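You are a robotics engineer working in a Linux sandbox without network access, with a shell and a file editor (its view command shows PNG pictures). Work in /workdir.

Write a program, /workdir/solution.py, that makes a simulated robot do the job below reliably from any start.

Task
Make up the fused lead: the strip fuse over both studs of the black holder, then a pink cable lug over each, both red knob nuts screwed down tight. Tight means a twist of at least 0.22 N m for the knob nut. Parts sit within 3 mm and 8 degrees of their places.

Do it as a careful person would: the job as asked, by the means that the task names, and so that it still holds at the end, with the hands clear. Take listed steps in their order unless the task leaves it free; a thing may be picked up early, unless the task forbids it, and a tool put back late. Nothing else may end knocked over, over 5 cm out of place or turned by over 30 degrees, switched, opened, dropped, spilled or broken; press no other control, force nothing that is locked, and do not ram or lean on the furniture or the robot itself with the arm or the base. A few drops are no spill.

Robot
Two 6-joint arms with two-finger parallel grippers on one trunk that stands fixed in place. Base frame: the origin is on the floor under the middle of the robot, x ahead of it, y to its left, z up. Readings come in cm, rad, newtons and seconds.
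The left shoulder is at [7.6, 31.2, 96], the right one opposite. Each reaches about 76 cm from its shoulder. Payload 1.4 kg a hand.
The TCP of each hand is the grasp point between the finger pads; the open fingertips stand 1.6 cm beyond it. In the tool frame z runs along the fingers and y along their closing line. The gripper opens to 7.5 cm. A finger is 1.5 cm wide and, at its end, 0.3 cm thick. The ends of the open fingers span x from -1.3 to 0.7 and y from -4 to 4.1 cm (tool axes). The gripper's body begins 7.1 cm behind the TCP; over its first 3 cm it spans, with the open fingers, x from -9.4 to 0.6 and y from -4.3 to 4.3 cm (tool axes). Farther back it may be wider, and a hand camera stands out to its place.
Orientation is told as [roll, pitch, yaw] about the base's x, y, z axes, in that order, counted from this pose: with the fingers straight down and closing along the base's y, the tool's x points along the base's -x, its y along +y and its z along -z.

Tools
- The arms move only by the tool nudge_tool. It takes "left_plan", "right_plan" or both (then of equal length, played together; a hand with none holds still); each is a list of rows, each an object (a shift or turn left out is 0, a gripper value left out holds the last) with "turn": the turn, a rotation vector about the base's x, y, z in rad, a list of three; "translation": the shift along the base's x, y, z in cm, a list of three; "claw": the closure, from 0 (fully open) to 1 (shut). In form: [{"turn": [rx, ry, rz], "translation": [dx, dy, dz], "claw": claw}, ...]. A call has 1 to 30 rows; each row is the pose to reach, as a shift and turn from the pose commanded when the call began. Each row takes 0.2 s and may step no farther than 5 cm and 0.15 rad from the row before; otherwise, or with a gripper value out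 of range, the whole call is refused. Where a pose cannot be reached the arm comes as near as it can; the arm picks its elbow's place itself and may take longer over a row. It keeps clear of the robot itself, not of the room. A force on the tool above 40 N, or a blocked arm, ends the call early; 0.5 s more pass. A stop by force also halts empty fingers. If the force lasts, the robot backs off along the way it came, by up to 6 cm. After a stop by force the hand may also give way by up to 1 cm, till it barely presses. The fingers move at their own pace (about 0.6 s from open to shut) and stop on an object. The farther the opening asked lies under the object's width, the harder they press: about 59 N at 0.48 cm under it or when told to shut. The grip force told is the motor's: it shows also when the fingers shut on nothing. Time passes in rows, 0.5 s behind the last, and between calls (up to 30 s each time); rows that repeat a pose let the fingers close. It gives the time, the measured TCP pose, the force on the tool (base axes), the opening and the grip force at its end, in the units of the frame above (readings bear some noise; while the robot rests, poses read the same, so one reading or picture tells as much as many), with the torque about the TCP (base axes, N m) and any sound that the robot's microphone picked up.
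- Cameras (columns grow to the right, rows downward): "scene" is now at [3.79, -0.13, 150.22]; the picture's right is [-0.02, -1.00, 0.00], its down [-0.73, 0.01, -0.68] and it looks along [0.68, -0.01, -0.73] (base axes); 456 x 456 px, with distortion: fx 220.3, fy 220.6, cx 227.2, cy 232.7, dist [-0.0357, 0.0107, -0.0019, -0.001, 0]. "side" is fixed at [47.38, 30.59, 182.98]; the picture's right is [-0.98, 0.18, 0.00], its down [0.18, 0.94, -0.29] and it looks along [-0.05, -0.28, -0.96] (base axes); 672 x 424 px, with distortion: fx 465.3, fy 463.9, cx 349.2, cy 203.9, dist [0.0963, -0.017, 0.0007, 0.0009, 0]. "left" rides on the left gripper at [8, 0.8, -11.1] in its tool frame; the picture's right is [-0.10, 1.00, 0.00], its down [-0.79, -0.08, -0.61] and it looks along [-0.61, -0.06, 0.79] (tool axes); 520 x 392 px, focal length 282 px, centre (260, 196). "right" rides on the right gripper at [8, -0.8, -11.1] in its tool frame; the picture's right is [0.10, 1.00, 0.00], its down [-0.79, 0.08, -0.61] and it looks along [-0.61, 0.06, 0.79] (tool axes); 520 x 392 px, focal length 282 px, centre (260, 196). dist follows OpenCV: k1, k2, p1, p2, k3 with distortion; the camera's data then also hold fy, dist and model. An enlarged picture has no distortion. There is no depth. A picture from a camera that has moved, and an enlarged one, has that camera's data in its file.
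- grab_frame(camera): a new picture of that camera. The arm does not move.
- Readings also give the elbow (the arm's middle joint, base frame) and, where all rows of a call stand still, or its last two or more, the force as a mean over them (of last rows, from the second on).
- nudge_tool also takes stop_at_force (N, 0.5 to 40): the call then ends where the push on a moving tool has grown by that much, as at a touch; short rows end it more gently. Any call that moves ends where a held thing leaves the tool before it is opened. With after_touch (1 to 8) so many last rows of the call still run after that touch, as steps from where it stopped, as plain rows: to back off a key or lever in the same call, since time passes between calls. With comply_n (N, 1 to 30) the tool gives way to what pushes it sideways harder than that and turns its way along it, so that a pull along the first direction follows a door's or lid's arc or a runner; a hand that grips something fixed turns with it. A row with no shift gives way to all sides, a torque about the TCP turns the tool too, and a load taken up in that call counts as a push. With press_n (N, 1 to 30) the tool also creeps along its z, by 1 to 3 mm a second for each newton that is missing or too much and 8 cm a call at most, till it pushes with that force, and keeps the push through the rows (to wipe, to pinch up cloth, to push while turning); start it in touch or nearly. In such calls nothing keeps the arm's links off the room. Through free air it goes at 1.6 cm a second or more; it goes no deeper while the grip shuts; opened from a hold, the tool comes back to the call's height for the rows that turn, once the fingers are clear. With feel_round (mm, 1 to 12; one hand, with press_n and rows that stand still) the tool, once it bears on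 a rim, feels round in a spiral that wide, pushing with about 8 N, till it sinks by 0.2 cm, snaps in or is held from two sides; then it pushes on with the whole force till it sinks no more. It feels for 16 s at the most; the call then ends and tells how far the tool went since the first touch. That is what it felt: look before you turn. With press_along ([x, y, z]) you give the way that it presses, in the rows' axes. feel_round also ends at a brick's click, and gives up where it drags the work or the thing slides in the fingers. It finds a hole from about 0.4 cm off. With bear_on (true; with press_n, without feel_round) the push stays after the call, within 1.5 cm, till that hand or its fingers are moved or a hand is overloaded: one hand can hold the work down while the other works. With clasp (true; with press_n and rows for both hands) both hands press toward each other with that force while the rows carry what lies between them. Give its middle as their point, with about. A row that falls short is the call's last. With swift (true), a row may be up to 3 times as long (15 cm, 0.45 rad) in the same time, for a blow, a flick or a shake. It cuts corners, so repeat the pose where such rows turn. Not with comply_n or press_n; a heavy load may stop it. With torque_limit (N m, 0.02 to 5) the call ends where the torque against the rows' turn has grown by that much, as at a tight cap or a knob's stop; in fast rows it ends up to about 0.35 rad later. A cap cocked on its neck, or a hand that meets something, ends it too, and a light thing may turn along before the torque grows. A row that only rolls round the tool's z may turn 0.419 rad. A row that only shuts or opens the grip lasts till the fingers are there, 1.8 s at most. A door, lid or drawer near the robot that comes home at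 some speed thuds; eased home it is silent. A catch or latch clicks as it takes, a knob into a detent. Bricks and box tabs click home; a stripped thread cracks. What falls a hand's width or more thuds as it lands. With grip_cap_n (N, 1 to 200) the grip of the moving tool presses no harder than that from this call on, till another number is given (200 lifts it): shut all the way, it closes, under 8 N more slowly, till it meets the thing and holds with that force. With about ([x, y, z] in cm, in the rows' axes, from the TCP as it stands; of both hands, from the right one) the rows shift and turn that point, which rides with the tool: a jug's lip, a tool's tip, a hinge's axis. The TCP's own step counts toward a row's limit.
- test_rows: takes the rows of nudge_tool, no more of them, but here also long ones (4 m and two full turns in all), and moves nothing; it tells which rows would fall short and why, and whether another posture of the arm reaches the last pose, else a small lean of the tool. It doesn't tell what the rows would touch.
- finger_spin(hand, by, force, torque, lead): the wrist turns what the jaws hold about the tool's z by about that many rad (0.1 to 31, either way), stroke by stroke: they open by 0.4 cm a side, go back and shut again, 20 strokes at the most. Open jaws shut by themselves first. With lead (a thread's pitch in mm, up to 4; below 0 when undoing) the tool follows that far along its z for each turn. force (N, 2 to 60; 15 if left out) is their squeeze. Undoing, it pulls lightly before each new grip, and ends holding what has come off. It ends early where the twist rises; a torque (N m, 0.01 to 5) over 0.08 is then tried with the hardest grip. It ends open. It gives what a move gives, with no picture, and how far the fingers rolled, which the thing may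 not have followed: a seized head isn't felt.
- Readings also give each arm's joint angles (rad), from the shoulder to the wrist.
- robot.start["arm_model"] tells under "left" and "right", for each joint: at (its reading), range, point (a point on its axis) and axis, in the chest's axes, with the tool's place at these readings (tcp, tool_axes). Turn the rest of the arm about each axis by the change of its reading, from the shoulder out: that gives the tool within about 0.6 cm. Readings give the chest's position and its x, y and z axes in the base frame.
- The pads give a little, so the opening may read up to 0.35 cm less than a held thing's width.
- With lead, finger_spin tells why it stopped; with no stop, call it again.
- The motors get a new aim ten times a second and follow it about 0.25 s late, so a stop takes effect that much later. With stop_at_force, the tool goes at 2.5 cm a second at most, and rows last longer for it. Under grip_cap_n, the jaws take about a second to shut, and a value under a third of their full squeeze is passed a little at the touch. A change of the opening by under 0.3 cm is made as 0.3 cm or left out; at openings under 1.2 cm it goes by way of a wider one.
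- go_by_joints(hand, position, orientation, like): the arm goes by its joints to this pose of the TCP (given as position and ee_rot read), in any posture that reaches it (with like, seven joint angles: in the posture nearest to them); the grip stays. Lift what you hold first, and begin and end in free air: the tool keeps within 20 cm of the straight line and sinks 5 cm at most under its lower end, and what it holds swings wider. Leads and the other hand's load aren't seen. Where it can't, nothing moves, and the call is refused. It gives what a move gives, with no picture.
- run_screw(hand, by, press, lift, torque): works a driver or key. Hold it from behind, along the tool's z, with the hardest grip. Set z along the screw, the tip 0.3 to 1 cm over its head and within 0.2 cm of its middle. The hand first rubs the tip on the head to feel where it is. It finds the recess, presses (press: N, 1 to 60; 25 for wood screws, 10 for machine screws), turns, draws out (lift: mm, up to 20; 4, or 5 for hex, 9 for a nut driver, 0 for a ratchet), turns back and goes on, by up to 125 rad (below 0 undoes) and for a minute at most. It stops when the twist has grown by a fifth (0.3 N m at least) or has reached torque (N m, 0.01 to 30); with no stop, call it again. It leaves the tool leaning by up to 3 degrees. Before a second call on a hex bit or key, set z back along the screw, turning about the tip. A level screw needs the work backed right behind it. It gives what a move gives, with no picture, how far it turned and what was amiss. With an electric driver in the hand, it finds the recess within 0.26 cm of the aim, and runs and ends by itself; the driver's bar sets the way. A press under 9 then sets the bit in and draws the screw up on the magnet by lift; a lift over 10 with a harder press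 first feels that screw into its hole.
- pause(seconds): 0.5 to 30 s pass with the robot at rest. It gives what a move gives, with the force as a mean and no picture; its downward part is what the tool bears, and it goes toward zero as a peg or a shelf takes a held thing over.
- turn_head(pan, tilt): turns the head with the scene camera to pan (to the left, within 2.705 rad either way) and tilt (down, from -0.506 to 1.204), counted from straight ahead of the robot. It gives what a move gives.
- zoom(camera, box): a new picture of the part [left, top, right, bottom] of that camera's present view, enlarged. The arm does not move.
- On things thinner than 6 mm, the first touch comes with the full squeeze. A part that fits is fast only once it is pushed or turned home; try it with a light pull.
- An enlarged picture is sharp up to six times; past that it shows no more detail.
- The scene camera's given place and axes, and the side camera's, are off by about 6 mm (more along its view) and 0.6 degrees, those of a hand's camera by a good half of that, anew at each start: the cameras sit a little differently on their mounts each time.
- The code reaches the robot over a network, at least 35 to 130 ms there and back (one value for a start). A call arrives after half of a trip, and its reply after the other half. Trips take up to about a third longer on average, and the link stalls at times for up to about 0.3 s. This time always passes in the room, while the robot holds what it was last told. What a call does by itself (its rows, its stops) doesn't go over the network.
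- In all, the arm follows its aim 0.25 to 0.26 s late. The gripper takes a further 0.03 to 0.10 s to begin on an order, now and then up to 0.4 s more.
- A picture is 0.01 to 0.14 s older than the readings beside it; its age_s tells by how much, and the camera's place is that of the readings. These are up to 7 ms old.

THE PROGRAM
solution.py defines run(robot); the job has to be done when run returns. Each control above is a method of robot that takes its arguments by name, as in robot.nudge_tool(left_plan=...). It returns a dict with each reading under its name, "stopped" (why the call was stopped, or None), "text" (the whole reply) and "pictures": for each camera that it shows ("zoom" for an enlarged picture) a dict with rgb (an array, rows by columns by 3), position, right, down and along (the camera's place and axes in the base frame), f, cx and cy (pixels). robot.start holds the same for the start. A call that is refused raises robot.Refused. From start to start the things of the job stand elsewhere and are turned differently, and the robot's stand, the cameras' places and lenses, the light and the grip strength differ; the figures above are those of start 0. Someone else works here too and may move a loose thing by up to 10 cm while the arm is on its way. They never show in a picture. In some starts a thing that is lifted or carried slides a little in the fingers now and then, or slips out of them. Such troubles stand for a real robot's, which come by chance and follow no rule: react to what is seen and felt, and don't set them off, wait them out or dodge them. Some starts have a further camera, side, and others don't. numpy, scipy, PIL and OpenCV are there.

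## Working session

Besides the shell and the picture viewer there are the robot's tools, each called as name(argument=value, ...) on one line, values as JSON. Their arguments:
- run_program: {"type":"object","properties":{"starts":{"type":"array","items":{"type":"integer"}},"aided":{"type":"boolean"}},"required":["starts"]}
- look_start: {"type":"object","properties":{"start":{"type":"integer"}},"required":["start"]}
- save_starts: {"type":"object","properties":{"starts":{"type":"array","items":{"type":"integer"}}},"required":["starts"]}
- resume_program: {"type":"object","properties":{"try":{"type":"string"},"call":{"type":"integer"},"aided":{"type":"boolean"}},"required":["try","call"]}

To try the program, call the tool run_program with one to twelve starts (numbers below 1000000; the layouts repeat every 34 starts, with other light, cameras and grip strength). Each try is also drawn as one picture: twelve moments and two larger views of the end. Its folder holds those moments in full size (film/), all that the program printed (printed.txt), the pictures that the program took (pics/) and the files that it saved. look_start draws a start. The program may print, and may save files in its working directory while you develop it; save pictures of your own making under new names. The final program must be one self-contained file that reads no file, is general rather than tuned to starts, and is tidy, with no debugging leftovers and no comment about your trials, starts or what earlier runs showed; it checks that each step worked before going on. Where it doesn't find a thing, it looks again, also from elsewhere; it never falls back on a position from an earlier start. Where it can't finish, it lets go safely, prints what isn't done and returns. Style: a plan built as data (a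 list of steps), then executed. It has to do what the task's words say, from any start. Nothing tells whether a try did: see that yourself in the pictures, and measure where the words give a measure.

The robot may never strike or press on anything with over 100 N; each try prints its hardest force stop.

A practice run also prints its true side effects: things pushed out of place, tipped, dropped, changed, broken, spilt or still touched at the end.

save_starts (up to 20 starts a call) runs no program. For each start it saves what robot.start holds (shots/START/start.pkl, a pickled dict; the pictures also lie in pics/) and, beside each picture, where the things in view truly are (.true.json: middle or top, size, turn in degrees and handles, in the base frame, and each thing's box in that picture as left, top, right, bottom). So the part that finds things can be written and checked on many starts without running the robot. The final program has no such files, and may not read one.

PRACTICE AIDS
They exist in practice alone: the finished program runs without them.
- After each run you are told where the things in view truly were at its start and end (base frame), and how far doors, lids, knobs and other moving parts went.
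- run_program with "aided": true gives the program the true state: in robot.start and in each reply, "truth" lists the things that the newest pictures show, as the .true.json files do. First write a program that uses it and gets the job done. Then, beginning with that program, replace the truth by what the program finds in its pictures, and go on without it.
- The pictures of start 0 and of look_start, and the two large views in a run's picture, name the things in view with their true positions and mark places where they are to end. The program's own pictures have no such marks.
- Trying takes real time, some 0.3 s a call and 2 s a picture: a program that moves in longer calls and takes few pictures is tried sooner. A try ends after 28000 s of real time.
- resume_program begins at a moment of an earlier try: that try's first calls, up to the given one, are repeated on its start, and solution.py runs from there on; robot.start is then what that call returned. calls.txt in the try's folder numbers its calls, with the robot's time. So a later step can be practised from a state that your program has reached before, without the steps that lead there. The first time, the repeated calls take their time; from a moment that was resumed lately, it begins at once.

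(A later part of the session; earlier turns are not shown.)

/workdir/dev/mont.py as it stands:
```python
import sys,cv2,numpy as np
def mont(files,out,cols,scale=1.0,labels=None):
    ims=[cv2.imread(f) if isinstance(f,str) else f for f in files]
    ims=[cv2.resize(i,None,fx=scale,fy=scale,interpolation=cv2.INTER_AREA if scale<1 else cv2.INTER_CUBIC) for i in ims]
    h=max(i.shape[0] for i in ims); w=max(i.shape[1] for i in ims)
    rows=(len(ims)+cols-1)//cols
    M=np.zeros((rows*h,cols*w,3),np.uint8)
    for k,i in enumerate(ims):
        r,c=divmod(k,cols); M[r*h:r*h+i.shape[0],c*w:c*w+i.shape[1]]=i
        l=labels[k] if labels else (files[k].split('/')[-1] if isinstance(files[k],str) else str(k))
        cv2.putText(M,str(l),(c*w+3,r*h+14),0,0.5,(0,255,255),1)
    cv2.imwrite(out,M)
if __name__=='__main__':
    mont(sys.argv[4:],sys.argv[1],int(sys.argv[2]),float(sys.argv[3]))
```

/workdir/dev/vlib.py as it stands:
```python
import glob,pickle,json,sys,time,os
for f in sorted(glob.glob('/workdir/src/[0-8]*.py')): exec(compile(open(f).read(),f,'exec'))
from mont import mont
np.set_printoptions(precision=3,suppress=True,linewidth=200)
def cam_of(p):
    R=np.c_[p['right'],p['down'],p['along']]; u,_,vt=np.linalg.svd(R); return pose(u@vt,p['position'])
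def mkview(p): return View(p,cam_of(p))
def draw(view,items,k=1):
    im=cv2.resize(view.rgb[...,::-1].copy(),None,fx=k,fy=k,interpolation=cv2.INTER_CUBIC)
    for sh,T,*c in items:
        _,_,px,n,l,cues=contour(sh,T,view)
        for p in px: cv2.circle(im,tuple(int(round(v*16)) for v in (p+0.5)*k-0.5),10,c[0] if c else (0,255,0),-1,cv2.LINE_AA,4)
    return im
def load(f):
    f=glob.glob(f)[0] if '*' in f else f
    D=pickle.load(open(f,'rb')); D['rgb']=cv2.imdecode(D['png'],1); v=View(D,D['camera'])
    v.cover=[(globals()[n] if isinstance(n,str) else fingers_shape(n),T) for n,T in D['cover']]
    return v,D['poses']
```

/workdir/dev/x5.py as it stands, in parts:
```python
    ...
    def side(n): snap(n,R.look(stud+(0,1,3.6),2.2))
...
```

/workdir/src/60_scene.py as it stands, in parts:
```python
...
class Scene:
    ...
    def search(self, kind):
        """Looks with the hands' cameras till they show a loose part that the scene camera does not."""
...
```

run_program(starts=[361,362,363,365,366,367,368,370,371,372,373,379], aided=false)

```text
start 361: the program ran to its end; ended at 1622 s after 761 calls; force stops 0; side effects: none; picture: runs/042_start361/film.png
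truly, at the start (base frame, cm): strip fuse middle [54.5, -32.0, 80.9], turned -90.0 degrees; crimped ring lug middle [44.5, 10.4, 80.0], turned -175.0 degrees; crimped ring lug middle [44.8, -5.3, 80.0], turned -141.0 degrees; knob nut middle [51.6, 12.5, 80.6], turned 171.0 degrees; knob nut middle [57.3, 9.7, 80.6], turned 142.0 degrees; short power cable middle [36.3, -12.2, 79.9]; fused lead pallet middle [47.0, -13.0, 79.1], turned -90.0 degrees; strip fuse holder middle [52.5, -13.0, 81.3], turned -90.0 degrees; short power cable middle [33.5, 9.4, 79.8]
truly, at the end (base frame, cm): strip fuse middle [52.5, -13.1, 82.2], turned 89.0 degrees; crimped ring lug middle [52.4, -17.7, 82.5], turned -91.0 degrees; crimped ring lug middle [52.5, -8.3, 82.5], turned 91.0 degrees; knob nut middle [52.5, -9.9, 83.4], turned 142.0 degrees; knob nut middle [52.5, -16.0, 83.4], turned 73.0 degrees
truly, parts that move: direction switch slides from 0 (shut) to 9 (open) mm: 0 at the start, 0 to 0 on the way, 0 at the end; torque ring turns from -60 (shut) to 60 (open) degrees: -0 at the start, -0 to -0 on the way, -0 at the end; screwdriver trigger turns from 0 (shut) to 6 (open) degrees: -0 at the start, -0 to -0 on the way, -0 at the end; screwdriver bit turns from 0 (shut) to 360 (open) degrees: -0 at the start, -0 to -0 on the way, -0 at the end; air screwdriver bit turns from 0 (shut) to 360 (open) degrees: -0 at the start, -0 to -0 on the way, -0 at the end
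Trying to put a lug over the left stud: the right arm was stopped: stopped in row 5 (right hand): the held thing left the tool; the commanded pose is now the measured one.
Trying to put a lug over the left stud: the right arm was stopped: stopped in row 8 (right hand): the held thing left the tool; the commanded pose is now the measured one.
The fused lead is made up.

start 362: the program ran to its end; ended at 1354 s after 632 calls; force stops 0; side effects: none; picture: runs/042_start362/film.png
truly, at the start (base frame, cm): strip fuse middle [49.5, -17.0, 80.9], turned -90.0 degrees; crimped ring lug middle [54.4, 20.8, 80.1], turned -77.0 degrees; crimped ring lug middle [33.8, 12.7, 80.0], turned 84.0 degrees; knob nut middle [53.1, 31.0, 80.6], turned -122.0 degrees; knob nut middle [37.1, 23.7, 80.6], turned 124.0 degrees; fused lead pallet middle [42.0, 2.0, 79.1], turned -90.0 degrees; strip fuse holder middle [47.5, 2.0, 81.3], turned -90.0 degrees; short power cable middle [35.1, 23.7, 79.9]; screwdriver cord middle [73.6, -16.8, 78.5]; short power cable middle [56.8, 10.1, 79.0]
truly, at the end (base frame, cm): strip fuse middle [47.5, 2.1, 82.2], turned -89.0 degrees; crimped ring lug middle [47.4, -2.7, 82.5], turned -93.0 degrees; crimped ring lug middle [47.6, 6.7, 82.5], turned 89.0 degrees; knob nut middle [47.5, -1.0, 83.4], turned -93.0 degrees; knob nut middle [47.5, 5.1, 83.4], turned 161.0 degrees
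truly, parts that move: direction switch slides from 0 (shut) to 9 (open) mm: 0 at the start, 0 to 0 on the way, 0 at the end; torque ring turns from -60 (shut) to 60 (open) degrees: -0 at the start, -0 to -0 on the way, -0 at the end; screwdriver trigger turns from 0 (shut) to 6 (open) degrees: -0 at the start, -0 to -0 on the way, -0 at the end; screwdriver bit turns from 0 (shut) to 360 (open) degrees: -0 at the start, -0 to -0 on the way, -0 at the end; air screwdriver bit turns from 0 (shut) to 360 (open) degrees: -0 at the start, -0 to -0 on the way, -0 at the end
The fused lead is made up.

start 363: the program ran to its end; ended at 1472 s after 690 calls; force stops 0; side effects: none; picture: runs/042_start363/film.png
truly, at the start (base frame, cm): strip fuse middle [39.5, -12.0, 80.9], turned -90.0 degrees; crimped ring lug middle [33.0, 22.1, 80.0], turned -116.0 degrees; crimped ring lug middle [30.0, -13.6, 80.0], turned -81.0 degrees; knob nut middle [27.6, 4.6, 80.6], turned 53.0 degrees; knob nut middle [44.0, 28.0, 80.6], turned -34.0 degrees; short power cable middle [28.2, 12.2, 79.9]; strip fuse holder middle [37.5, 7.0, 81.3], turned -90.0 degrees; fused lead pallet middle [32.0, 7.0, 79.1], turned -90.0 degrees; short power cable middle [31.8, -24.5, 79.8]; direction switch middle [56.1, 29.1, 82.6], slid to 0.0 (shut 0.0, open 0.9); electric screwdriver middle [56.5, 28.8, 80.2], turned -83.0 degrees; screwdriver trigger middle [58.1, 33.7, 80.2], turned to -0.0 degrees (shut 0.0, open 6.0); torque ring middle [55.0, 38.8, 80.2], turned to -0.0 degrees (shut -60.0, open 60.0); screwdriver bit middle [54.5, 42.9, 80.2], turned to -0.0 degrees (shut 0.0, open 360.0)
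truly, at the end (base frame, cm): strip fuse middle [37.5, 7.0, 82.2], turned -92.0 degrees; crimped ring lug middle [37.6, 11.7, 82.5], turned 88.0 degrees; crimped ring lug middle [37.6, 2.2, 82.5], turned -89.0 degrees; knob nut middle [37.5, 3.9, 83.4], turned 11.0 degrees; knob nut middle [37.5, 10.0, 83.4], turned -17.0 degrees
truly, parts that move: direction switch slides from 0 (shut) to 9 (open) mm: 0 at the start, 0 to 0 on the way, 0 at the end; screwdriver trigger turns from 0 (shut) to 6 (open) degrees: -0 at the start, -0 to -0 on the way, -0 at the end; torque ring turns from -60 (shut) to 60 (open) degrees: -0 at the start, -0 to -0 on the way, -0 at the end; screwdriver bit turns from 0 (shut) to 360 (open) degrees: -0 at the start, -0 to -0 on the way, 0 at the end; air screwdriver bit turns from 0 (shut) to 360 (open) degrees: -0 at the start, -0 to -0 on the way, -0 at the end
Trying to start a nut on the left stud: the nut is no longer where it was.
The fused lead is made up.

start 365: the program ran to its end; ended at 1431 s after 668 calls; force stops 0; side effects: none; picture: runs/042_start365/film.png
truly, at the start (base frame, cm): strip fuse middle [44.5, -27.0, 80.9], turned -90.0 degrees; crimped ring lug middle [37.7, 11.5, 80.0], turned 83.0 degrees; crimped ring lug middle [29.2, 5.7, 80.0], turned -91.0 degrees; knob nut middle [31.9, -14.9, 80.6], turned -176.0 degrees; knob nut middle [51.8, -9.4, 79.2], turned 82.0 degrees; short power cable middle [29.0, -5.4, 79.9]; fused lead pallet middle [37.0, -8.0, 79.1], turned -90.0 degrees; strip fuse holder middle [42.5, -8.0, 81.3], turned -90.0 degrees; short power cable middle [39.0, 22.4, 79.8]; direction switch middle [61.1, 14.1, 82.6], slid to 0.0 (shut 0.0, open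 0.9); electric screwdriver middle [61.5, 13.8, 80.2], turned -83.0 degrees; screwdriver cord middle [68.6, -26.8, 78.5]; torque ring middle [60.0, 23.8, 80.2], turned to -0.0 degrees (shut -60.0, open 60.0); screwdriver trigger middle [63.1, 18.7, 80.2], turned to -0.0 degrees (shut 0.0, open 6.0)
truly, at the end (base frame, cm): strip fuse middle [42.5, -8.0, 82.2], turned 91.0 degrees; crimped ring lug middle [42.6, -3.2, 82.5], turned 88.0 degrees; crimped ring lug middle [42.5, -12.8, 82.5], turned -87.0 degrees; knob nut middle [42.5, -5.0, 83.4], turned 153.0 degrees; knob nut middle [42.5, -11.1, 83.4], turned 41.0 degrees
truly, parts that move: direction switch slides from 0 (shut) to 9 (open) mm: 0 at the start, 0 to 0 on the way, 0 at the end; torque ring turns from -60 (shut) to 60 (open) degrees: -0 at the start, -0 to -0 on the way, -0 at the end; screwdriver trigger turns from 0 (shut) to 6 (open) degrees: -0 at the start, -0 to -0 on the way, -0 at the end; screwdriver bit turns from 0 (shut) to 360 (open) degrees: -0 at the start, -0 to -0 on the way, 0 at the end; air screwdriver bit turns from 0 (shut) to 360 (open) degrees: -0 at the start, -0 to -0 on the way, -0 at the end
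The fused lead is made up.

start 366: the program ran to its end; ended at 1586 s after 739 calls; force stops 0; side effects: none; picture: runs/042_start366/film.png
truly, at the start (base frame, cm): strip fuse middle [54.5, -17.0, 80.9], turned -90.0 degrees; crimped ring lug middle [45.6, 7.7, 80.0], turned 114.0 degrees; crimped ring lug middle [46.6, -10.2, 80.0], turned -152.0 degrees; knob nut middle [33.0, 16.6, 79.2], turned -85.0 degrees; knob nut middle [49.9, 14.0, 80.6], turned 66.0 degrees; short power cable middle [36.9, -15.4, 79.9]; short power cable middle [41.1, 17.7, 79.9]; fused lead pallet middle [47.0, 2.0, 79.1], turned -90.0 degrees; strip fuse holder middle [52.5, 2.0, 81.3], turned -90.0 degrees
truly, at the end (base frame, cm): strip fuse middle [52.5, 2.1, 82.2], turned -89.0 degrees; crimped ring lug middle [52.6, 6.7, 82.5], turned 88.0 degrees; crimped ring lug middle [52.5, -2.8, 82.5], turned -91.0 degrees; knob nut middle [52.5, -1.0, 83.4], turned -152.0 degrees; knob nut middle [52.5, 5.1, 83.4], turned 89.0 degrees
truly, parts that move: direction switch slides from 0 (shut) to 9 (open) mm: 0 at the start, 0 to 0 on the way, 0 at the end; torque ring turns from -60 (shut) to 60 (open) degrees: -0 at the start, -0 to -0 on the way, -0 at the end; screwdriver trigger turns from 0 (shut) to 6 (open) degrees: -0 at the start, -0 to -0 on the way, -0 at the end; screwdriver bit turns from 0 (shut) to 360 (open) degrees: -0 at the start, -0 to -0 on the way, -0 at the end; air screwdriver bit turns from 0 (shut) to 360 (open) degrees: -0 at the start, -0 to -0 on the way, -0 at the end
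The fused lead is made up.

start 367: the program ran to its end; ended at 1370 s after 622 calls; force stops 0; side effects: none; picture: runs/042_start367/film.png
truly, at the start (base frame, cm): strip fuse middle [54.5, -27.0, 80.9], turned -90.0 degrees; crimped ring lug middle [46.0, 7.0, 80.1], turned -60.0 degrees; crimped ring lug middle [46.8, -13.7, 80.0], turned -64.0 degrees; knob nut middle [39.8, 9.8, 80.6], turned -85.0 degrees; knob nut middle [37.2, -0.9, 80.6], turned 173.0 degrees; fused lead pallet middle [47.0, -8.0, 79.1], turned -90.0 degrees; short power cable middle [44.5, 0.0, 79.9]; short power cable middle [50.8, -23.9, 79.9]; strip fuse holder middle [52.5, -8.0, 81.3], turned -90.0 degrees
truly, at the end (base frame, cm): strip fuse middle [52.5, -8.1, 82.2], turned -92.0 degrees; crimped ring lug middle [52.4, -3.3, 82.5], turned 91.0 degrees; crimped ring lug middle [52.6, -12.9, 82.5], turned -88.0 degrees; knob nut middle [52.5, -5.0, 83.4], turned -80.0 degrees; knob nut middle [52.5, -11.1, 83.4], turned -80.0 degrees
truly, parts that move: torque ring turns from -60 (shut) to 60 (open) degrees: -0 at the start, -0 to -0 on the way, -0 at the end; screwdriver bit turns from 0 (shut) to 360 (open) degrees: -0 at the start, -0 to -0 on the way, -0 at the end; air screwdriver bit turns from 0 (shut) to 360 (open) degrees: -0 at the start, -0 to -0 on the way, -0 at the end; air screwdriver lever turns from 0 (shut) to 6 (open) degrees: -0 at the start, -0 to -0 on the way, -0 at the end; direction switch slides from 0 (shut) to 9 (open) mm: 0 at the start, 0 to 0 on the way, 0 at the end
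Trying to start a nut on the right stud: the nut is no longer where it was.
The fused lead is made up.

start 368: the program ran to its end; ended at 1334 s after 603 calls; force stops 0; side effects: none; picture: runs/042_start368/film.png
truly, at the start (base frame, cm): strip fuse middle [39.5, -27.0, 80.9], turned -90.0 degrees; crimped ring lug middle [28.6, -14.7, 80.0], turned -56.0 degrees; crimped ring lug middle [41.6, -36.2, 80.3], turned -131.0 degrees; knob nut middle [21.3, -5.5, 80.6], turned 19.0 degrees; knob nut middle [35.7, 16.4, 80.6], turned -152.0 degrees; short power cable middle [34.5, -23.9, 79.9]; short power cable middle [34.5, -44.4, 78.7]; fused lead pallet middle [32.0, -8.0, 79.1], turned -90.0 degrees; strip fuse holder middle [37.5, -8.0, 81.3], turned -90.0 degrees; screwdriver bit middle [54.5, 27.9, 80.2], turned to -0.0 degrees (shut 0.0, open 360.0); torque ring middle [55.0, 23.8, 80.2], turned to -0.0 degrees (shut -60.0, open 60.0); direction switch middle [56.1, 14.1, 82.6], slid to 0.0 (shut 0.0, open 0.9); screwdriver trigger middle [58.1, 18.7, 80.2], turned to -0.0 degrees (shut 0.0, open 6.0); electric screwdriver middle [56.5, 13.8, 80.2], turned -83.0 degrees; air screwdriver bit middle [60.5, 25.1, 78.8], turned to -0.0 degrees (shut 0.0, open 360.0); aluminium chassis plate middle [61.9, 45.5, 82.7], turned -87.0 degrees
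truly, at the end (base frame, cm): strip fuse middle [37.5, -8.0, 82.2], turned -92.0 degrees; crimped ring lug middle [37.5, -3.2, 82.5], turned 90.0 degrees; crimped ring lug middle [37.5, -12.8, 82.5], turned -91.0 degrees; knob nut middle [37.5, -11.1, 83.4], turned 100.0 degrees; knob nut middle [37.5, -5.0, 83.4], turned -121.0 degrees
truly, parts that move: screwdriver bit turns from 0 (shut) to 360 (open) degrees: -0 at the start, -0 to -0 on the way, -0 at the end; torque ring turns from -60 (shut) to 60 (open) degrees: -0 at the start, -0 to -0 on the way, -0 at the end; direction switch slides from 0 (shut) to 9 (open) mm: 0 at the start, 0 to 0 on the way, 0 at the end; screwdriver trigger turns from 0 (shut) to 6 (open) degrees: -0 at the start, -0 to -0 on the way, -0 at the end; air screwdriver bit turns from 0 (shut) to 360 (open) degrees: -0 at the start, -0 to -0 on the way, -0 at the end
The fused lead is made up.

start 370: the program ran to its end; ended at 1322 s after 608 calls; force stops 0; side effects: none; picture: runs/042_start370/film.png
truly, at the start (base frame, cm): strip fuse middle [44.5, -17.0, 80.9], turned -90.0 degrees; crimped ring lug middle [43.4, -9.6, 80.0], turned 161.0 degrees; crimped ring lug middle [29.1, -5.6, 80.0], turned -77.0 degrees; knob nut middle [49.4, -1.5, 80.6], turned -125.0 degrees; knob nut middle [24.6, 6.2, 80.6], turned -10.0 degrees; short power cable middle [31.6, -16.3, 79.9]; short power cable middle [33.1, -6.0, 80.1]; fused lead pallet middle [37.0, 2.0, 79.1], turned -90.0 degrees; strip fuse holder middle [42.5, 2.0, 81.3], turned -90.0 degrees; direction switch middle [61.1, 24.1, 82.6], slid to 0.0 (shut 0.0, open 0.9); electric screwdriver middle [61.5, 23.8, 80.2], turned -83.0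 degrees
truly, at the end (base frame, cm): strip fuse middle [42.5, 2.0, 82.2], turned -92.0 degrees; crimped ring lug middle [42.6, -2.8, 82.5], turned -87.0 degrees; crimped ring lug middle [42.5, 6.8, 82.5], turned 90.0 degrees; knob nut middle [42.5, -1.0, 83.4], turned -140.0 degrees; knob nut middle [42.5, 5.0, 83.4], turned 40.0 degrees
truly, parts that move: direction switch slides from 0 (shut) to 9 (open) mm: 0 at the start, 0 to 0 on the way, 0 at the end; torque ring turns from -60 (shut) to 60 (open) degrees: -0 at the start, -0 to -0 on the way, -0 at the end; screwdriver trigger turns from 0 (shut) to 6 (open) degrees: -0 at the start, -0 to -0 on the way, -0 at the end; screwdriver bit turns from 0 (shut) to 360 (open) degrees: -0 at the start, -0 to -0 on the way, -0 at the end; air screwdriver bit turns from 0 (shut) to 360 (open) degrees: -0 at the start, -0 to -0 on the way, -0 at the end
The fused lead is made up.

start 371: the program ran to its end; ended at 1324 s after 608 calls; force stops 0; side effects: none; picture: runs/042_start371/film.png
truly, at the start (base frame, cm): strip fuse middle [44.5, -22.0, 80.9], turned -90.0 degrees; crimped ring lug middle [49.6, 24.0, 80.0], turned -149.0 degrees; crimped ring lug middle [49.5, 1.3, 80.1], turned -62.0 degrees; knob nut middle [33.2, -5.0, 80.6], turned 146.0 degrees; knob nut middle [24.6, 4.5, 80.6], turned 89.0 degrees; short power cable middle [40.2, 18.3, 79.9]; fused lead pallet middle [37.0, -3.0, 79.1], turned -90.0 degrees; strip fuse holder middle [42.5, -3.0, 81.3], turned -90.0 degrees; short power cable middle [54.6, -8.4, 79.3]; direction switch middle [61.1, 19.1, 82.6], slid to 0.0 (shut 0.0, open 0.9); electric screwdriver middle [61.5, 18.8, 80.2], turned -83.0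 degrees; torque ring middle [60.0, 28.8, 80.2], turned to -0.0 degrees (shut -60.0, open 60.0); screwdriver trigger middle [63.1, 23.7, 80.2], turned to -0.0 degrees (shut 0.0, open 6.0); screwdriver bit middle [59.5, 32.9, 80.2], turned to -0.0 degrees (shut 0.0, open 360.0); air screwdriver bit middle [65.5, 30.1, 78.8], turned to -0.0 degrees (shut 0.0, open 360.0)
truly, at the end (base frame, cm): strip fuse middle [42.5, -3.0, 82.2], turned -91.0 degrees; crimped ring lug middle [42.5, 1.7, 82.5], turned 92.0 degrees; crimped ring lug middle [42.6, -7.7, 82.5], turned -89.0 degrees; knob nut middle [42.5, -6.0, 83.4], turned 177.0 degrees; knob nut middle [42.5, 0.1, 83.4], turned 116.0 degrees
truly, parts that move: direction switch slides from 0 (shut) to 9 (open) mm: 0 at the start, 0 to 0 on the way, 0 at the end; torque ring turns from -60 (shut) to 60 (open) degrees: -0 at the start, -0 to -0 on the way, -0 at the end; screwdriver trigger turns from 0 (shut) to 6 (open) degrees: -0 at the start, -0 to -0 on the way, -0 at the end; screwdriver bit turns from 0 (shut) to 360 (open) degrees: -0 at the start, -0 to -0 on the way, -0 at the end; air screwdriver bit turns from 0 (shut) to 360 (open) degrees: -0 at the start, -0 to -0 on the way, -0 at the end
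Trying to start a nut on the right stud: the nut is no longer where it was.
The fused lead is made up.

start 372: the program ran to its end; ended at 1469 s after 697 calls; force stops 0; side effects: none; picture: runs/042_start372/film.png
truly, at the start (base frame, cm): strip fuse middle [44.5, -22.0, 80.9], turned -90.0 degrees; crimped ring lug middle [41.2, 12.1, 80.0], turned 37.0 degrees; crimped ring lug middle [30.8, -8.4, 80.0], turned 78.0 degrees; knob nut middle [49.5, 28.4, 79.2], turned 8.0 degrees; knob nut middle [40.2, 31.9, 79.2], turned -111.0 degrees; short power cable middle [33.1, 2.3, 79.9]; fused lead pallet middle [37.0, -3.0, 79.1], turned -90.0 degrees; strip fuse holder middle [42.5, -3.0, 81.3], turned -90.0 degrees; short power cable middle [50.0, 18.8, 79.8]; direction switch middle [61.1, 19.1, 82.6], slid to 0.0 (shut 0.0, open 0.9); torque ring middle [60.0, 28.8, 80.2], turned to -0.0 degrees (shut -60.0, open 60.0); screwdriver bit middle [59.5, 32.9, 80.2], turned to -0.0 degrees (shut 0.0, open 360.0); electric screwdriver middle [61.5, 18.8, 80.2], turned -83.0 degrees; screwdriver trigger middle [63.1, 23.7, 80.2], turned to -0.0 degrees (shut 0.0, open 6.0); air screwdriver bit middle [65.5, 30.1, 78.8], turned to -0.0 degrees (shut 0.0, open 360.0)
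truly, at the end (base frame, cm): strip fuse middle [42.6, -3.0, 82.2], turned -90.0 degrees; crimped ring lug middle [42.4, -7.7, 82.5], turned -92.0 degrees; crimped ring lug middle [42.5, 1.8, 82.5], turned 89.0 degrees; knob nut middle [42.5, 0.0, 83.4], turned -138.0 degrees; knob nut middle [42.5, -6.1, 83.4], turned 29.0 degrees
truly, parts that move: direction switch slides from 0 (shut) to 9 (open) mm: 0 at the start, 0 to 0 on the way, 0 at the end; torque ring turns from -60 (shut) to 60 (open) degrees: -0 at the start, -0 to -0 on the way, -0 at the end; screwdriver bit turns from 0 (shut) to 360 (open) degrees: -0 at the start, -0 to -0 on the way, -0 at the end; screwdriver trigger turns from 0 (shut) to 6 (open) degrees: -0 at the start, -0 to -0 on the way, -0 at the end; air screwdriver bit turns from 0 (shut) to 360 (open) degrees: -0 at the start, -0 to -0 on the way, -0 at the end
The fused lead is made up.

start 373: the program ran to its end; ended at 1805 s after 890 calls; force stops 0; side effects: none; picture: runs/042_start373/film.png
truly, at the start (base frame, cm): strip fuse middle [39.5, -22.0, 80.9], turned -90.0 degrees; crimped ring lug middle [30.0, 23.5, 80.0], turned -68.0 degrees; crimped ring lug middle [47.6, -7.9, 78.6], turned -108.0 degrees; knob nut middle [29.0, -15.8, 80.6], turned 100.0 degrees; knob nut middle [35.7, 8.1, 80.6], turned 46.0 degrees; short power cable middle [33.0, 13.0, 80.2]; strip fuse holder middle [37.5, -3.0, 81.3], turned -90.0 degrees; fused lead pallet middle [32.0, -3.0, 79.1], turned -90.0 degrees; short power cable middle [44.3, -18.4, 79.8]; direction switch middle [56.1, 19.1, 82.6], slid to 0.0 (shut 0.0, open 0.9); electric screwdriver middle [56.5, 18.8, 80.2], turned -83.0 degrees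; torque ring middle [55.0, 28.8, 80.2], turned to -0.0 degrees (shut -60.0, open 60.0); screwdriver cord middle [63.6, -21.8, 78.5]; screwdriver bit middle [54.5, 32.9, 80.2], turned to -0.0 degrees (shut 0.0, open 360.0)
truly, at the end (base frame, cm): strip fuse middle [37.5, -3.0, 82.2], turned 89.0 degrees; crimped ring lug middle [37.6, -7.8, 82.5], turned -87.0 degrees; crimped ring lug middle [37.5, 1.7, 82.5], turned 92.0 degrees; knob nut middle [37.5, -6.1, 83.4], turned -26.0 degrees; knob nut middle [37.5, 0.0, 83.4], turned 15.0 degrees
truly, parts that move: direction switch slides from 0 (shut) to 9 (open) mm: 0 at the start, 0 to 0 on the way, 0 at the end; torque ring turns from -60 (shut) to 60 (open) degrees: -0 at the start, -0 to -0 on the way, -0 at the end; screwdriver bit turns from 0 (shut) to 360 (open) degrees: -0 at the start, -0 to -0 on the way, -0 at the end; screwdriver trigger turns from 0 (shut) to 6 (open) degrees: -0 at the start, -0 to -0 on the way, -0 at the end; air screwdriver bit turns from 0 (shut) to 360 (open) degrees: -0 at the start, -0 to -0 on the way, -0 at the end
Trying to put a lug over the left stud: the left arm was stopped: stopped in row 6 (left hand): the held thing left the tool; the commanded pose is now the measured one.
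Trying to put a lug over the right stud: the left arm was stopped: stopped in row 6 (left hand): the held thing left the tool; the commanded pose is now the measured one.
The fused lead is made up.

start 379: the program ran to its end; ended at 1362 s after 605 calls; force stops 0; side effects: none; picture: runs/042_start379/film.png
truly, at the start (base frame, cm): strip fuse middle [44.5, -27.0, 80.9], turned -90.0 degrees; crimped ring lug middle [22.9, -13.7, 79.6], turned -65.0 degrees; crimped ring lug middle [35.1, -7.3, 80.0], turned 89.0 degrees; knob nut middle [38.0, 11.1, 80.6], turned 46.0 degrees; knob nut middle [30.7, -0.1, 80.6], turned -122.0 degrees; short power cable middle [27.7, -23.7, 79.8]; fused lead pallet middle [37.0, -8.0, 79.1], turned -90.0 degrees; strip fuse holder middle [42.5, -8.0, 81.3], turned -90.0 degrees; short power cable middle [35.2, 3.7, 79.9]; screwdriver bit middle [59.5, 27.9, 80.2], turned to -0.0 degrees (shut 0.0, open 360.0); torque ring middle [60.0, 23.8, 80.2], turned to -0.0 degrees (shut -60.0, open 60.0); direction switch middle [61.1, 14.1, 82.6], slid to 0.0 (shut 0.0, open 0.9); screwdriver trigger middle [63.1, 18.7, 80.2], turned to -0.0 degrees (shut 0.0, open 6.0); electric screwdriver middle [61.5, 13.8, 80.2], turned -83.0 degrees; air screwdriver bit middle [65.5, 25.1, 78.8], turned to -0.0 degrees (shut 0.0, open 360.0); power board middle [64.9, 47.5, 82.0], turned -87.0 degrees
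truly, at the end (base frame, cm): strip fuse middle [42.5, -8.0, 82.2], turned 88.0 degrees; crimped ring lug middle [42.6, -12.8, 82.5], turned -86.0 degrees; crimped ring lug middle [42.5, -3.3, 82.5], turned 90.0 degrees; knob nut middle [42.5, -11.1, 83.4], turned 102.0 degrees; knob nut middle [42.5, -5.0, 83.4], turned -71.0 degrees
truly, parts that move: screwdriver bit turns from 0 (shut) to 360 (open) degrees: -0 at the start, -0 to -0 on the way, -0 at the end; torque ring turns from -60 (shut) to 60 (open) degrees: -0 at the start, -0 to -0 on the way, -0 at the end; direction switch slides from 0 (shut) to 9 (open) mm: 0 at the start, 0 to 0 on the way, 0 at the end; screwdriver trigger turns from 0 (shut) to 6 (open) degrees: -0 at the start, -0 to -0 on the way, -0 at the end; air screwdriver bit turns from 0 (shut) to 360 (open) degrees: -0 at the start, -0 to -0 on the way, -0 at the end
The fused lead is made up.
```

```bash
cd /workdir; cmp solution.py bak/solution_clean_041.py && cmp solution.py runs/042_start379/solution.py && echo same; grep -n -E "turn_knob|stroke|screw" dev/log.py | cut -c1-260; tail -n 40 runs/040_start239/log.txt | cut -c1-170
```

```text
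same
109:traced(Screwing,'turn_knob',after=_tk)
111:    t=' '.join(s.tw[-n:]) if not r else ' '.join(s.tw[-6:]); return f"{'TIGHT' if r else ''} gap{s.gg} tw {t} n{s.thread.strokes:.2f} drift{s.drift}"
112:traced(Screwing,'stroke',after=_st)
 654   1391   __enter__ 
 657   1400     find_holder -> d175 m0.68 shown68 d[0.45 0.59 0.25] [-0.    0.33  0.52]
 659   1404     settle -> right miss [0.05 0.02 0.15] 0.4
 660   1404     best_fit -> d176 nut [42.72 -6.   82.05] y25 t1 tr0.80 ERR[-0.02 -0.12 -0.15] true y26 t0
 662   1407     settle -> right miss [-0.07 -0.   -0.  ] 0.1
 662   1407     reach_for -> short -0.00
 665   1414   stroke -> TIGHT gap2.75 tw 0.10 0.26 0.49 n37.50 drift[0. 0. 0.]
 670   1424   best_fit -> d177 nut [42.74 -5.8  82.15] y-16 t0 tr0.82 ERR[ 0.01  0.09 -0.05] true y-17 t0
 670   1424   best_fit -> d178 lug [42.73 -5.81 81.9 ] y89 t0 tr0.81 ERR[0.02 0.02 0.01] true y90 t0
 670   1424   truth F[42.5,-7.9,82.2]y-90t0 L[42.5,-3.2,82.5]y90t0 L[42.4,-12.8,82.5]y-92t0 N[42.5,-11.0,83.4]y26t0 N[42.5,-5.0,83.4]y-17t0
 670   1424   swing -> 1 -0.5 nut height -0.05
 670   1424 CKPT
 670   1424 tighten [-1]
 671   1424   best_fit -> d179 nut [ 42.72 -11.97  82.08] y26 t0 tr0.79 ERR[-0.02 -0.08 -0.12] true y26 t0
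 671   1424   best_fit -> d180 lug [ 42.72 -11.97  81.91] y-94 t0 tr0.81 ERR[-0.04 -0.03  0.03] true y-92 t0
 671   1424   truth F[42.5,-7.9,82.2]y-90t0 L[42.5,-3.2,82.5]y90t0 L[42.4,-12.8,82.5]y-92t0 N[42.5,-11.0,83.4]y26t0 N[42.5,-5.0,83.4]y-17t0
 671   1424   swing -> -1 -3.9 nut height -0.12
 671   1424   choose_grip -> right [ 42.72 -11.94  85.2 ] lean0 side0 x120body
 671   1424   __enter__ 
 674   1433     find_holder -> d181 m0.69 shown98 d[0.05 0.13 0.13] [-0.35  0.4  -0.11]
 676   1437     settle -> right miss [ 0.06 -0.03  0.01] 0.1
 677   1437     best_fit -> d182 nut [ 42.63 -12.15  82.07] y26 t0 tr0.80 ERR[-0.11 -0.26 -0.13] true y26 t0
 679   1441     settle -> right miss [ 0.04  0.07 -0.04] 0.2
 679   1441     reach_for -> short -0.04
 683   1449   stroke -> TIGHT gap2.75 tw 0.13 0.27 0.43 0.56 n37.50 drift[0. 0. 0.]
 688   1460   best_fit -> d183 nut [ 42.72 -11.95  82.08] y33 t0 tr0.80 ERR[-0.02 -0.06 -0.12] true y-26 t0
 688   1460   best_fit -> d184 lug [ 42.72 -11.97  81.91] y-94 t0 tr0.83 ERR[-0.04 -0.02  0.03] true y-92 t0
 688   1460   truth F[42.5,-7.9,82.2]y-90t0 L[42.5,-3.2,82.5]y90t0 L[42.4,-12.8,82.5]y-92t0 N[42.5,-11.0,83.4]y-26t0 N[42.5,-4.9,83.4]y-17t0
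 688   1460   swing -> -1 -3.7 nut height -0.12
 688   1460 check []
 688   1460   survey 
 691   1460     best_fit -> d185 nut [42.74 -5.78 82.14] y42 t0 tr0.81 ERR[ 0.    0.   -0.06] true y-17 t0
 691   1460     best_fit -> d186 lug [42.73 -5.81 81.9 ] y89 t0 tr0.80 ERR[0.02 0.03 0.01] true y90 t0
 692   1460     best_fit -> d187 nut [ 42.72 -11.95  82.07] y32 t0 tr0.80 ERR[-0.02 -0.06 -0.13] true y-26 t0
 692   1460     best_fit -> d188 lug [ 42.72 -11.96  81.91] y-94 t0 tr0.82 ERR[-0.04 -0.02  0.03] true y-92 t0
 693   1460     best_fit -> d189 lug [41.69 -5.69 82.54] y83 t63 tr0.72 ERR[-0.29  0.08  0.28] true y90 t0
 694   1460     best_fit -> d190 lug [ 41.55 -12.05  82.46] y-84 t64 tr0.73 ERR[-0.35 -0.05  0.18] true y-92 t0
 694   1460   truth F[42.5,-7.9,82.2]y-90t0 L[42.5,-3.2,82.5]y90t0 L[42.4,-12.8,82.5]y-92t0 N[42.5,-11.0,83.4]y-26t0 N[42.5,-4.9,83.4]y-17t0
 694   1460   survey -> loose [] seated [('fuse', 0), ('lug', 1), ('lug', -1), ('nut', 1), ('nut', -1)]
 694   1460 truth F[42.5,-7.9,82.2]y-90t0 L[42.5,-3.2,82.5]y90t0 L[42.4,-12.8,82.5]y-92t0 N[42.5,-11.0,83.4]y-26t0 N[42.5,-4.9,83.4]y-17t0
```

```bash
cd /workdir && python3 - <<'E'
import glob,json,re,os
for d in sorted(glob.glob('runs/042_start*'))[:2]:
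    fs=sorted(glob.glob(d+'/pics/*_zoom.json'),key=lambda f:int(os.path.basename(f).split('_')[0]))[-8:]
    for f in fs:
        j=json.load(open(f)); print(f,{k:(round(v,1) if isinstance(v,float) else v) for k,v in j.items() if k in('f','fx','cx','cy')})
E
```

```text
runs/042_start361/pics/798_zoom.json {'f': 806.4, 'cx': 268.6, 'cy': 346.0}
runs/042_start361/pics/817_zoom.json {'f': 1369.2, 'cx': -34.9, 'cy': 411.3}
runs/042_start361/pics/818_zoom.json {'f': 599.5, 'cx': 426.5, 'cy': 202.0}
runs/042_start361/pics/819_zoom.json {'f': 597.3, 'cx': 16.6, 'cy': 201.9}
runs/042_start361/pics/820_zoom.json {'f': 1372.3, 'cx': 67.0, 'cy': 411.5}
runs/042_start361/pics/821_zoom.json {'f': 1369.2, 'cx': -34.9, 'cy': 411.3}
runs/042_start361/pics/822_zoom.json {'f': 1375.3, 'cx': 120.7, 'cy': 405.9}
runs/042_start361/pics/823_zoom.json {'f': 1366.2, 'cx': -82.0, 'cy': 405.2}
runs/042_start362/pics/665_zoom.json {'f': 784.8, 'cx': 247.5, 'cy': 348.9}
runs/042_start362/pics/687_zoom.json {'f': 1448.7, 'cx': 223.1, 'cy': 364.1}
runs/042_start362/pics/688_zoom.json {'f': 598.5, 'cx': 426.4, 'cy': 202.0}
runs/042_start362/pics/689_zoom.json {'f': 595.4, 'cx': 17.6, 'cy': 201.9}
runs/042_start362/pics/690_zoom.json {'f': 1448.7, 'cx': 337.0, 'cy': 364.1}
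runs/042_start362/pics/691_zoom.json {'f': 1448.7, 'cx': 223.1, 'cy': 364.1}
runs/042_start362/pics/692_zoom.json {'f': 1448.7, 'cx': 391.1, 'cy': 363.8}
runs/042_start362/pics/693_zoom.json {'f': 1448.7, 'cx': 169.0, 'cy': 358.0}
```

```bash
cd /workdir && python3 - <<'E'
import glob,re,os,numpy as np
rises=[];fin=[]
for d in sorted(glob.glob('runs/040_start*')):
    L=open(d+'/log.txt').read().splitlines(); last={}; side=None; free=[]
    for l in L:
        m=re.search(r' (tighten|run_down) \[(-?1)\]',l)
        if m: side=(m.group(1),m.group(2))
        m=re.search(r'stroke -> (TIGHT)? *gap\S+ tw (.*) n(\S+) drift',l)
        if m:
            tw=[float(x) for x in m.group(2).split()]
            if m.group(1) and side[0]=='tighten': last[side[1]]=tw
            elif float(m.group(3))<28: free+=tw
    print(d[5:], 'free %.2f'%np.median(free), last)
    for t in last.values(): fin.append(t[-1]); rises.append(t[-1]-np.median(free))
print(min(fin),max(fin),min(rises),max(rises))
fs=[sorted(glob.glob(d+'/pics/*_zoom.png'),key=lambda f:int(os.path.basename(f).split('_')[0]))[-3] for d in sorted(glob.glob('runs/042_start*'))]
os.system('python3 dev/mont.py ends_042.png 4 0.75 '+' '.join(fs))
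E
```

```text
040_start238 free 0.10 {'1': [0.14, 0.13, 0.31, 0.51], '-1': [0.29, 0.33, 0.05, 0.02, 0.46, 0.66]}
040_start239 free 0.08 {'1': [0.1, 0.26, 0.49], '-1': [0.13, 0.27, 0.43, 0.56]}
040_start240 free 0.10 {'1': [0.14, 0.1, 0.42, 0.58], '-1': [0.14, 0.11, 0.43, 0.62]}
040_start243 free 0.08 {'1': [0.13, 0.29, 0.46, 0.73], '-1': [0.08, 0.1, 0.13, 0.27, 0.46, 0.71]}
040_start246 free 0.09 {'1': [0.21, 0.38, 0.44, -0.03, -0.05, 0.64], '-1': [0.08, 0.09, 0.07, 0.14, 0.29, 0.51]}
040_start248 free 0.09 {'1': [0.16, 0.35, 0.27, 0.36, 0.28, 0.63], '-1': [0.1, 0.14, 0.33, 0.53]}
040_start250 free 0.08 {'1': [0.12, 0.31, 0.49], '-1': [0.14, 0.3, 0.55]}
040_start252 free 0.08 {'1': [0.12, 0.26, 0.46, 0.27, 0.22, 0.63], '-1': [0.1, 0.25, 0.51]}
040_start256 free 0.09 {'1': [0.15, 0.36, 0.15, 0.45, 0.28, 0.55], '-1': [0.16, 0.34, 0.54]}
040_start262 free 0.08 {'1': [0.16, 0.21, 0.33, 0.55], '-1': [0.14, 0.33, 0.48, 0.76]}
040_start267 free 0.08 {'1': [0.04, 0.08, 0.09, 0.23, 0.42, 0.66], '-1': [0.14, 0.26, 0.2, 0.51]}
040_start271 free 0.08 {'1': [0.04, 0.09, 0.33, 0.49], '-1': [0.31, 0.45, 0.2, 0.22, 0.38, 0.63]}
0.49 0.76 0.41 0.68
```

View /workdir/ends_042.png

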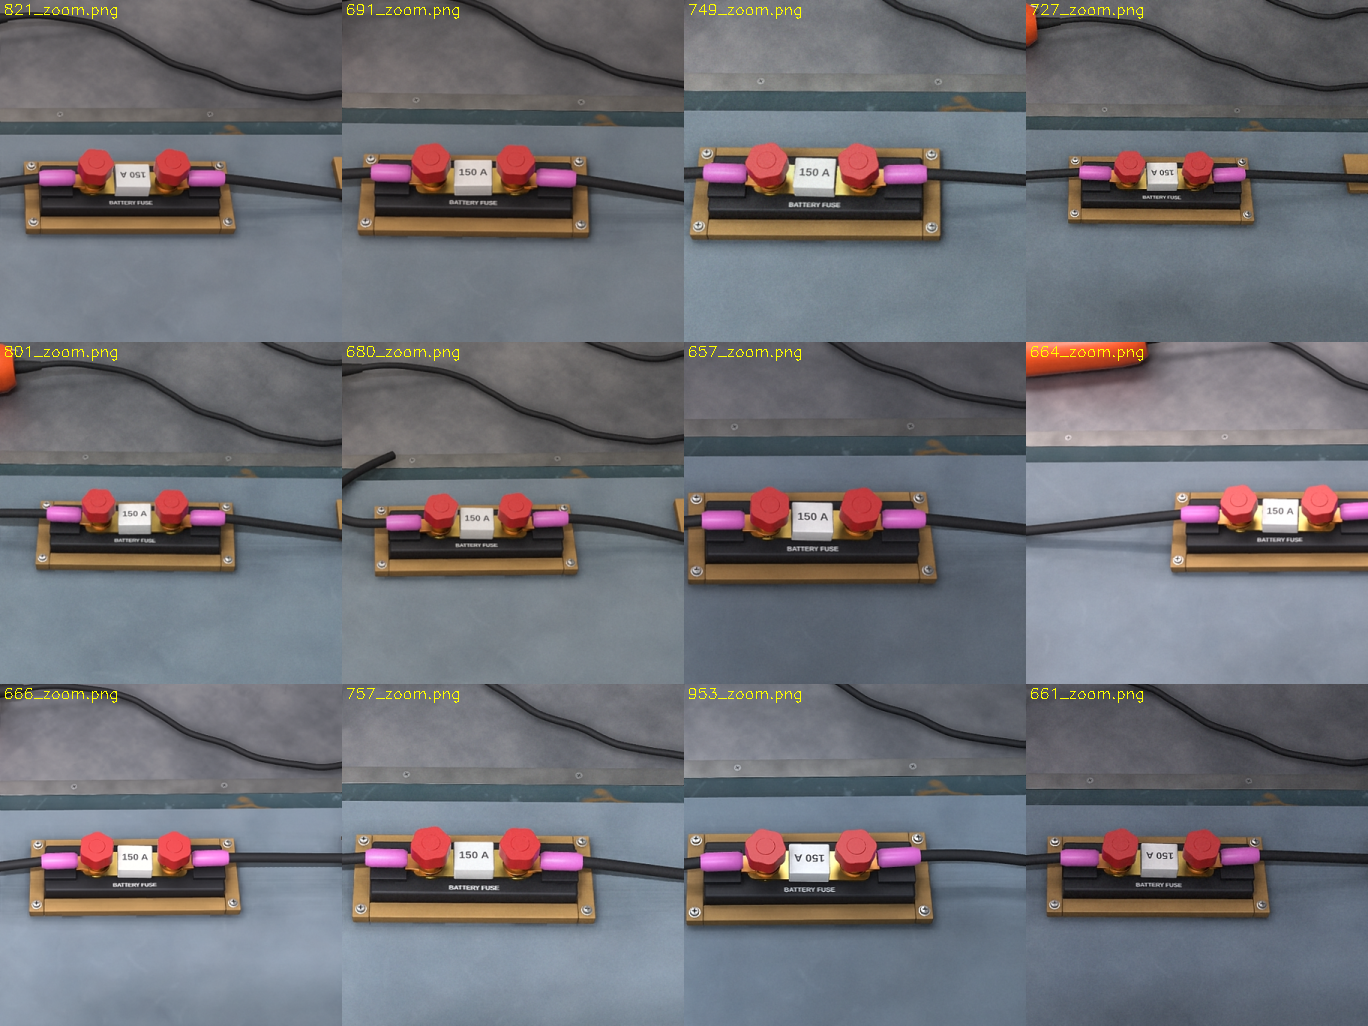

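```bash
cd /workdir; cat dev/t5.py; tail -n 30 dev/log.py | cut -c1-200; cat mk.sh
```

```text
import sys; sys.path.insert(0,'/workdir/dev')
from vlib import *
names={'strip fuse':FUSES,'crimped ring lug':LUGS,'knob nut':NUTS}
class Rb: start=pickle.load(open('/workdir/shots/0/start.pkl','rb'))
def desc(m):
    if not m: return 'NONE'
    def d(T): q=m.arm.joints_for(T); return f"lean{angle_between(T[:3,2],-Z)/DEG:.0f}/side{math.asin(T[2,1])/DEG:.0f}/{'cam' if T[2,0]<0 else 'body'}/room{room(q):.2f}"
    return f"{m.arm.hand} {d(m.part.pose@m.grip)} -> {'FIT y%.0f'%(heading(m.goal[:3,0])/DEG) if m.fits else 'DRAG' if m.drags else apply(m.goal,m.part.kind.core)[:2].round()} tilt{tilt_of(m.goal)/DEG:.0f} {d(m.goal@m.grip)} c{m.cost:.1f} r{m.raised:.1f}"
def swing(a,b): return unit(np.cross(a, b)) * angle_between(a, b)
if __name__=='__main__':
  for d in sorted(glob.glob('/workdir/runs/020_start*'),key=lambda s:int(s.split('start')[1])):
    D=pickle.load(open(d+'/survey.pkl','rb')); s=d.split('start')[1]
    if len(sys.argv)>1 and s not in sys.argv[1:]: continue
    job=Job(Rb); sc=job.scene; halves=[mkview(p) for p in D['halves']]
    t,p=[z for z in D['zooms'] if z[0]['name']=='strip fuse holder'][0]
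    H=fit_shape(HOLDER,holder_guesses(halves)[0],[mkview(p)],.6,(1,1,.01,.001,.001,.1)).pose; sc.holder=H; sc.ground=fixture(H)
    for a in sc.arms: a.offset=np.r_[H[:2,3]-t['centre'][:2],0]
    dark=from_above(halves,DARK,80)
    for t,p in D['zooms']:
        if t['name'] in names:
            part=sc.close_up(names[t['name']],lambda *a:mkview(p),np.array(t['centre']))
            if part.trust<.6: part=Part(NUTS,pose(rot(-math.pi/2*Z)@rot(math.pi/2*X),np.array(t['centre'])+(1.2,0,0)+sc.arms[0].offset),1,np.array([4.,0,150]))
            if part.kind is LUGS: part.cable=trace_cable(part.pose,dark,sc.ground)
            sc.loose.append(part)
    print('==',s,H[:2,3].round())
    for args in [p.arguments for p in PLAN[1:6]]:
        for i in range(6):
            t0=time.time(); m,_=job.next_move(*args); p=m.part
            if not m.fits or m.cost>3: print(' ',args[0].name,args[1],'|',p.kind.name,p.core[:2].round(),f"t{tilt_of(p.pose)/DEG:.0f}",desc(m),f"{time.time()-t0:.1f}s")
            p.pose=m.goal
            if tilt_of(m.goal)<.8: p.pose=shift(-(m.goal[2,3]-79.4)*Z*(not m.fits))@turn(swing(m.goal[:3,2],Z),m.goal[:3,3])@m.goal
            if p.kind is LUGS: p.cable=apply(p.pose,np.arange(5,22)[:,None]*X+.5*Z); p.cable[:,2]=np.maximum(79.9,p.cable[:,2]-np.arange(17)*.25)
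            if m.fits: sc.loose=[q for q in sc.loose if q is not p]; sc.seated[args]=p; break
    for side in ():
        s=Screwing(sc,side,Thread()); print('  screw',side,s.arm.hand,f"lean{angle_between(s.tool[:3,2],-Z)/DEG:.0f}")
            v.__module__='devmod'; setattr(m,k,v)
SHARED={'FUSES':FUSES,'LUGS':LUGS,'NUTS':NUTS}
class _P(pickle.Pickler):
    def persistent_id(self,o): return next((k for k,v in SHARED.items() if v is o),None)
class _U(pickle.Unpickler):
    def persistent_load(self,k): return SHARED[k]
def ckpt(job):
    _register(); link=job.scene.link; SHARED['robot']=link.robot
    _P(open(f"ckpt_{DBG['calls']}.pkl",'wb')).dump(job); log('CKPT')
def unckpt(path,robot):
    _register(); SHARED['robot']=robot; return _U(open(path,'rb')).load()
RESUME=None
def _step(f):
    def g(job,*a,**k):
        DBG['scene']=job.scene; ckpt(job); return f(job,*a,**k)
    return g
for n in('fit','run_down','tighten','straighten'): setattr(Job,n,_step(getattr(Job,n)))
import dataclasses
PLAN=[dataclasses.replace(s,action=getattr(Job,s.action.__name__)) for s in PLAN]
import os
if os.getcwd().split('start')[-1].isdigit() and 1000<=int(os.getcwd().split('start')[-1])<3000: PLAN=PLAN[:6]
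_run=run
def run(robot):
    t0=time.time()
    if RESUME:
        job=unckpt(f"/workdir/runs/{RESUME[0]}/ckpt_{RESUME[1]}.pkl",robot); DBG['calls']=RESUME[1]; G['Job']=lambda robot:job
    try: _run(robot)
    finally:
        if 'truth' in robot.start and 'link' in DBG: truth(DBG['link'])
        print(f"[calls {DBG['calls']} time {DBG['t']:.0f} real {time.time()-t0:.0f}]")
#!/bin/sh
# usage: mk.sh [dev files...]  -> solution.py
cd /workdir; cat src/[0-8]*.py "$@" > solution.py
```

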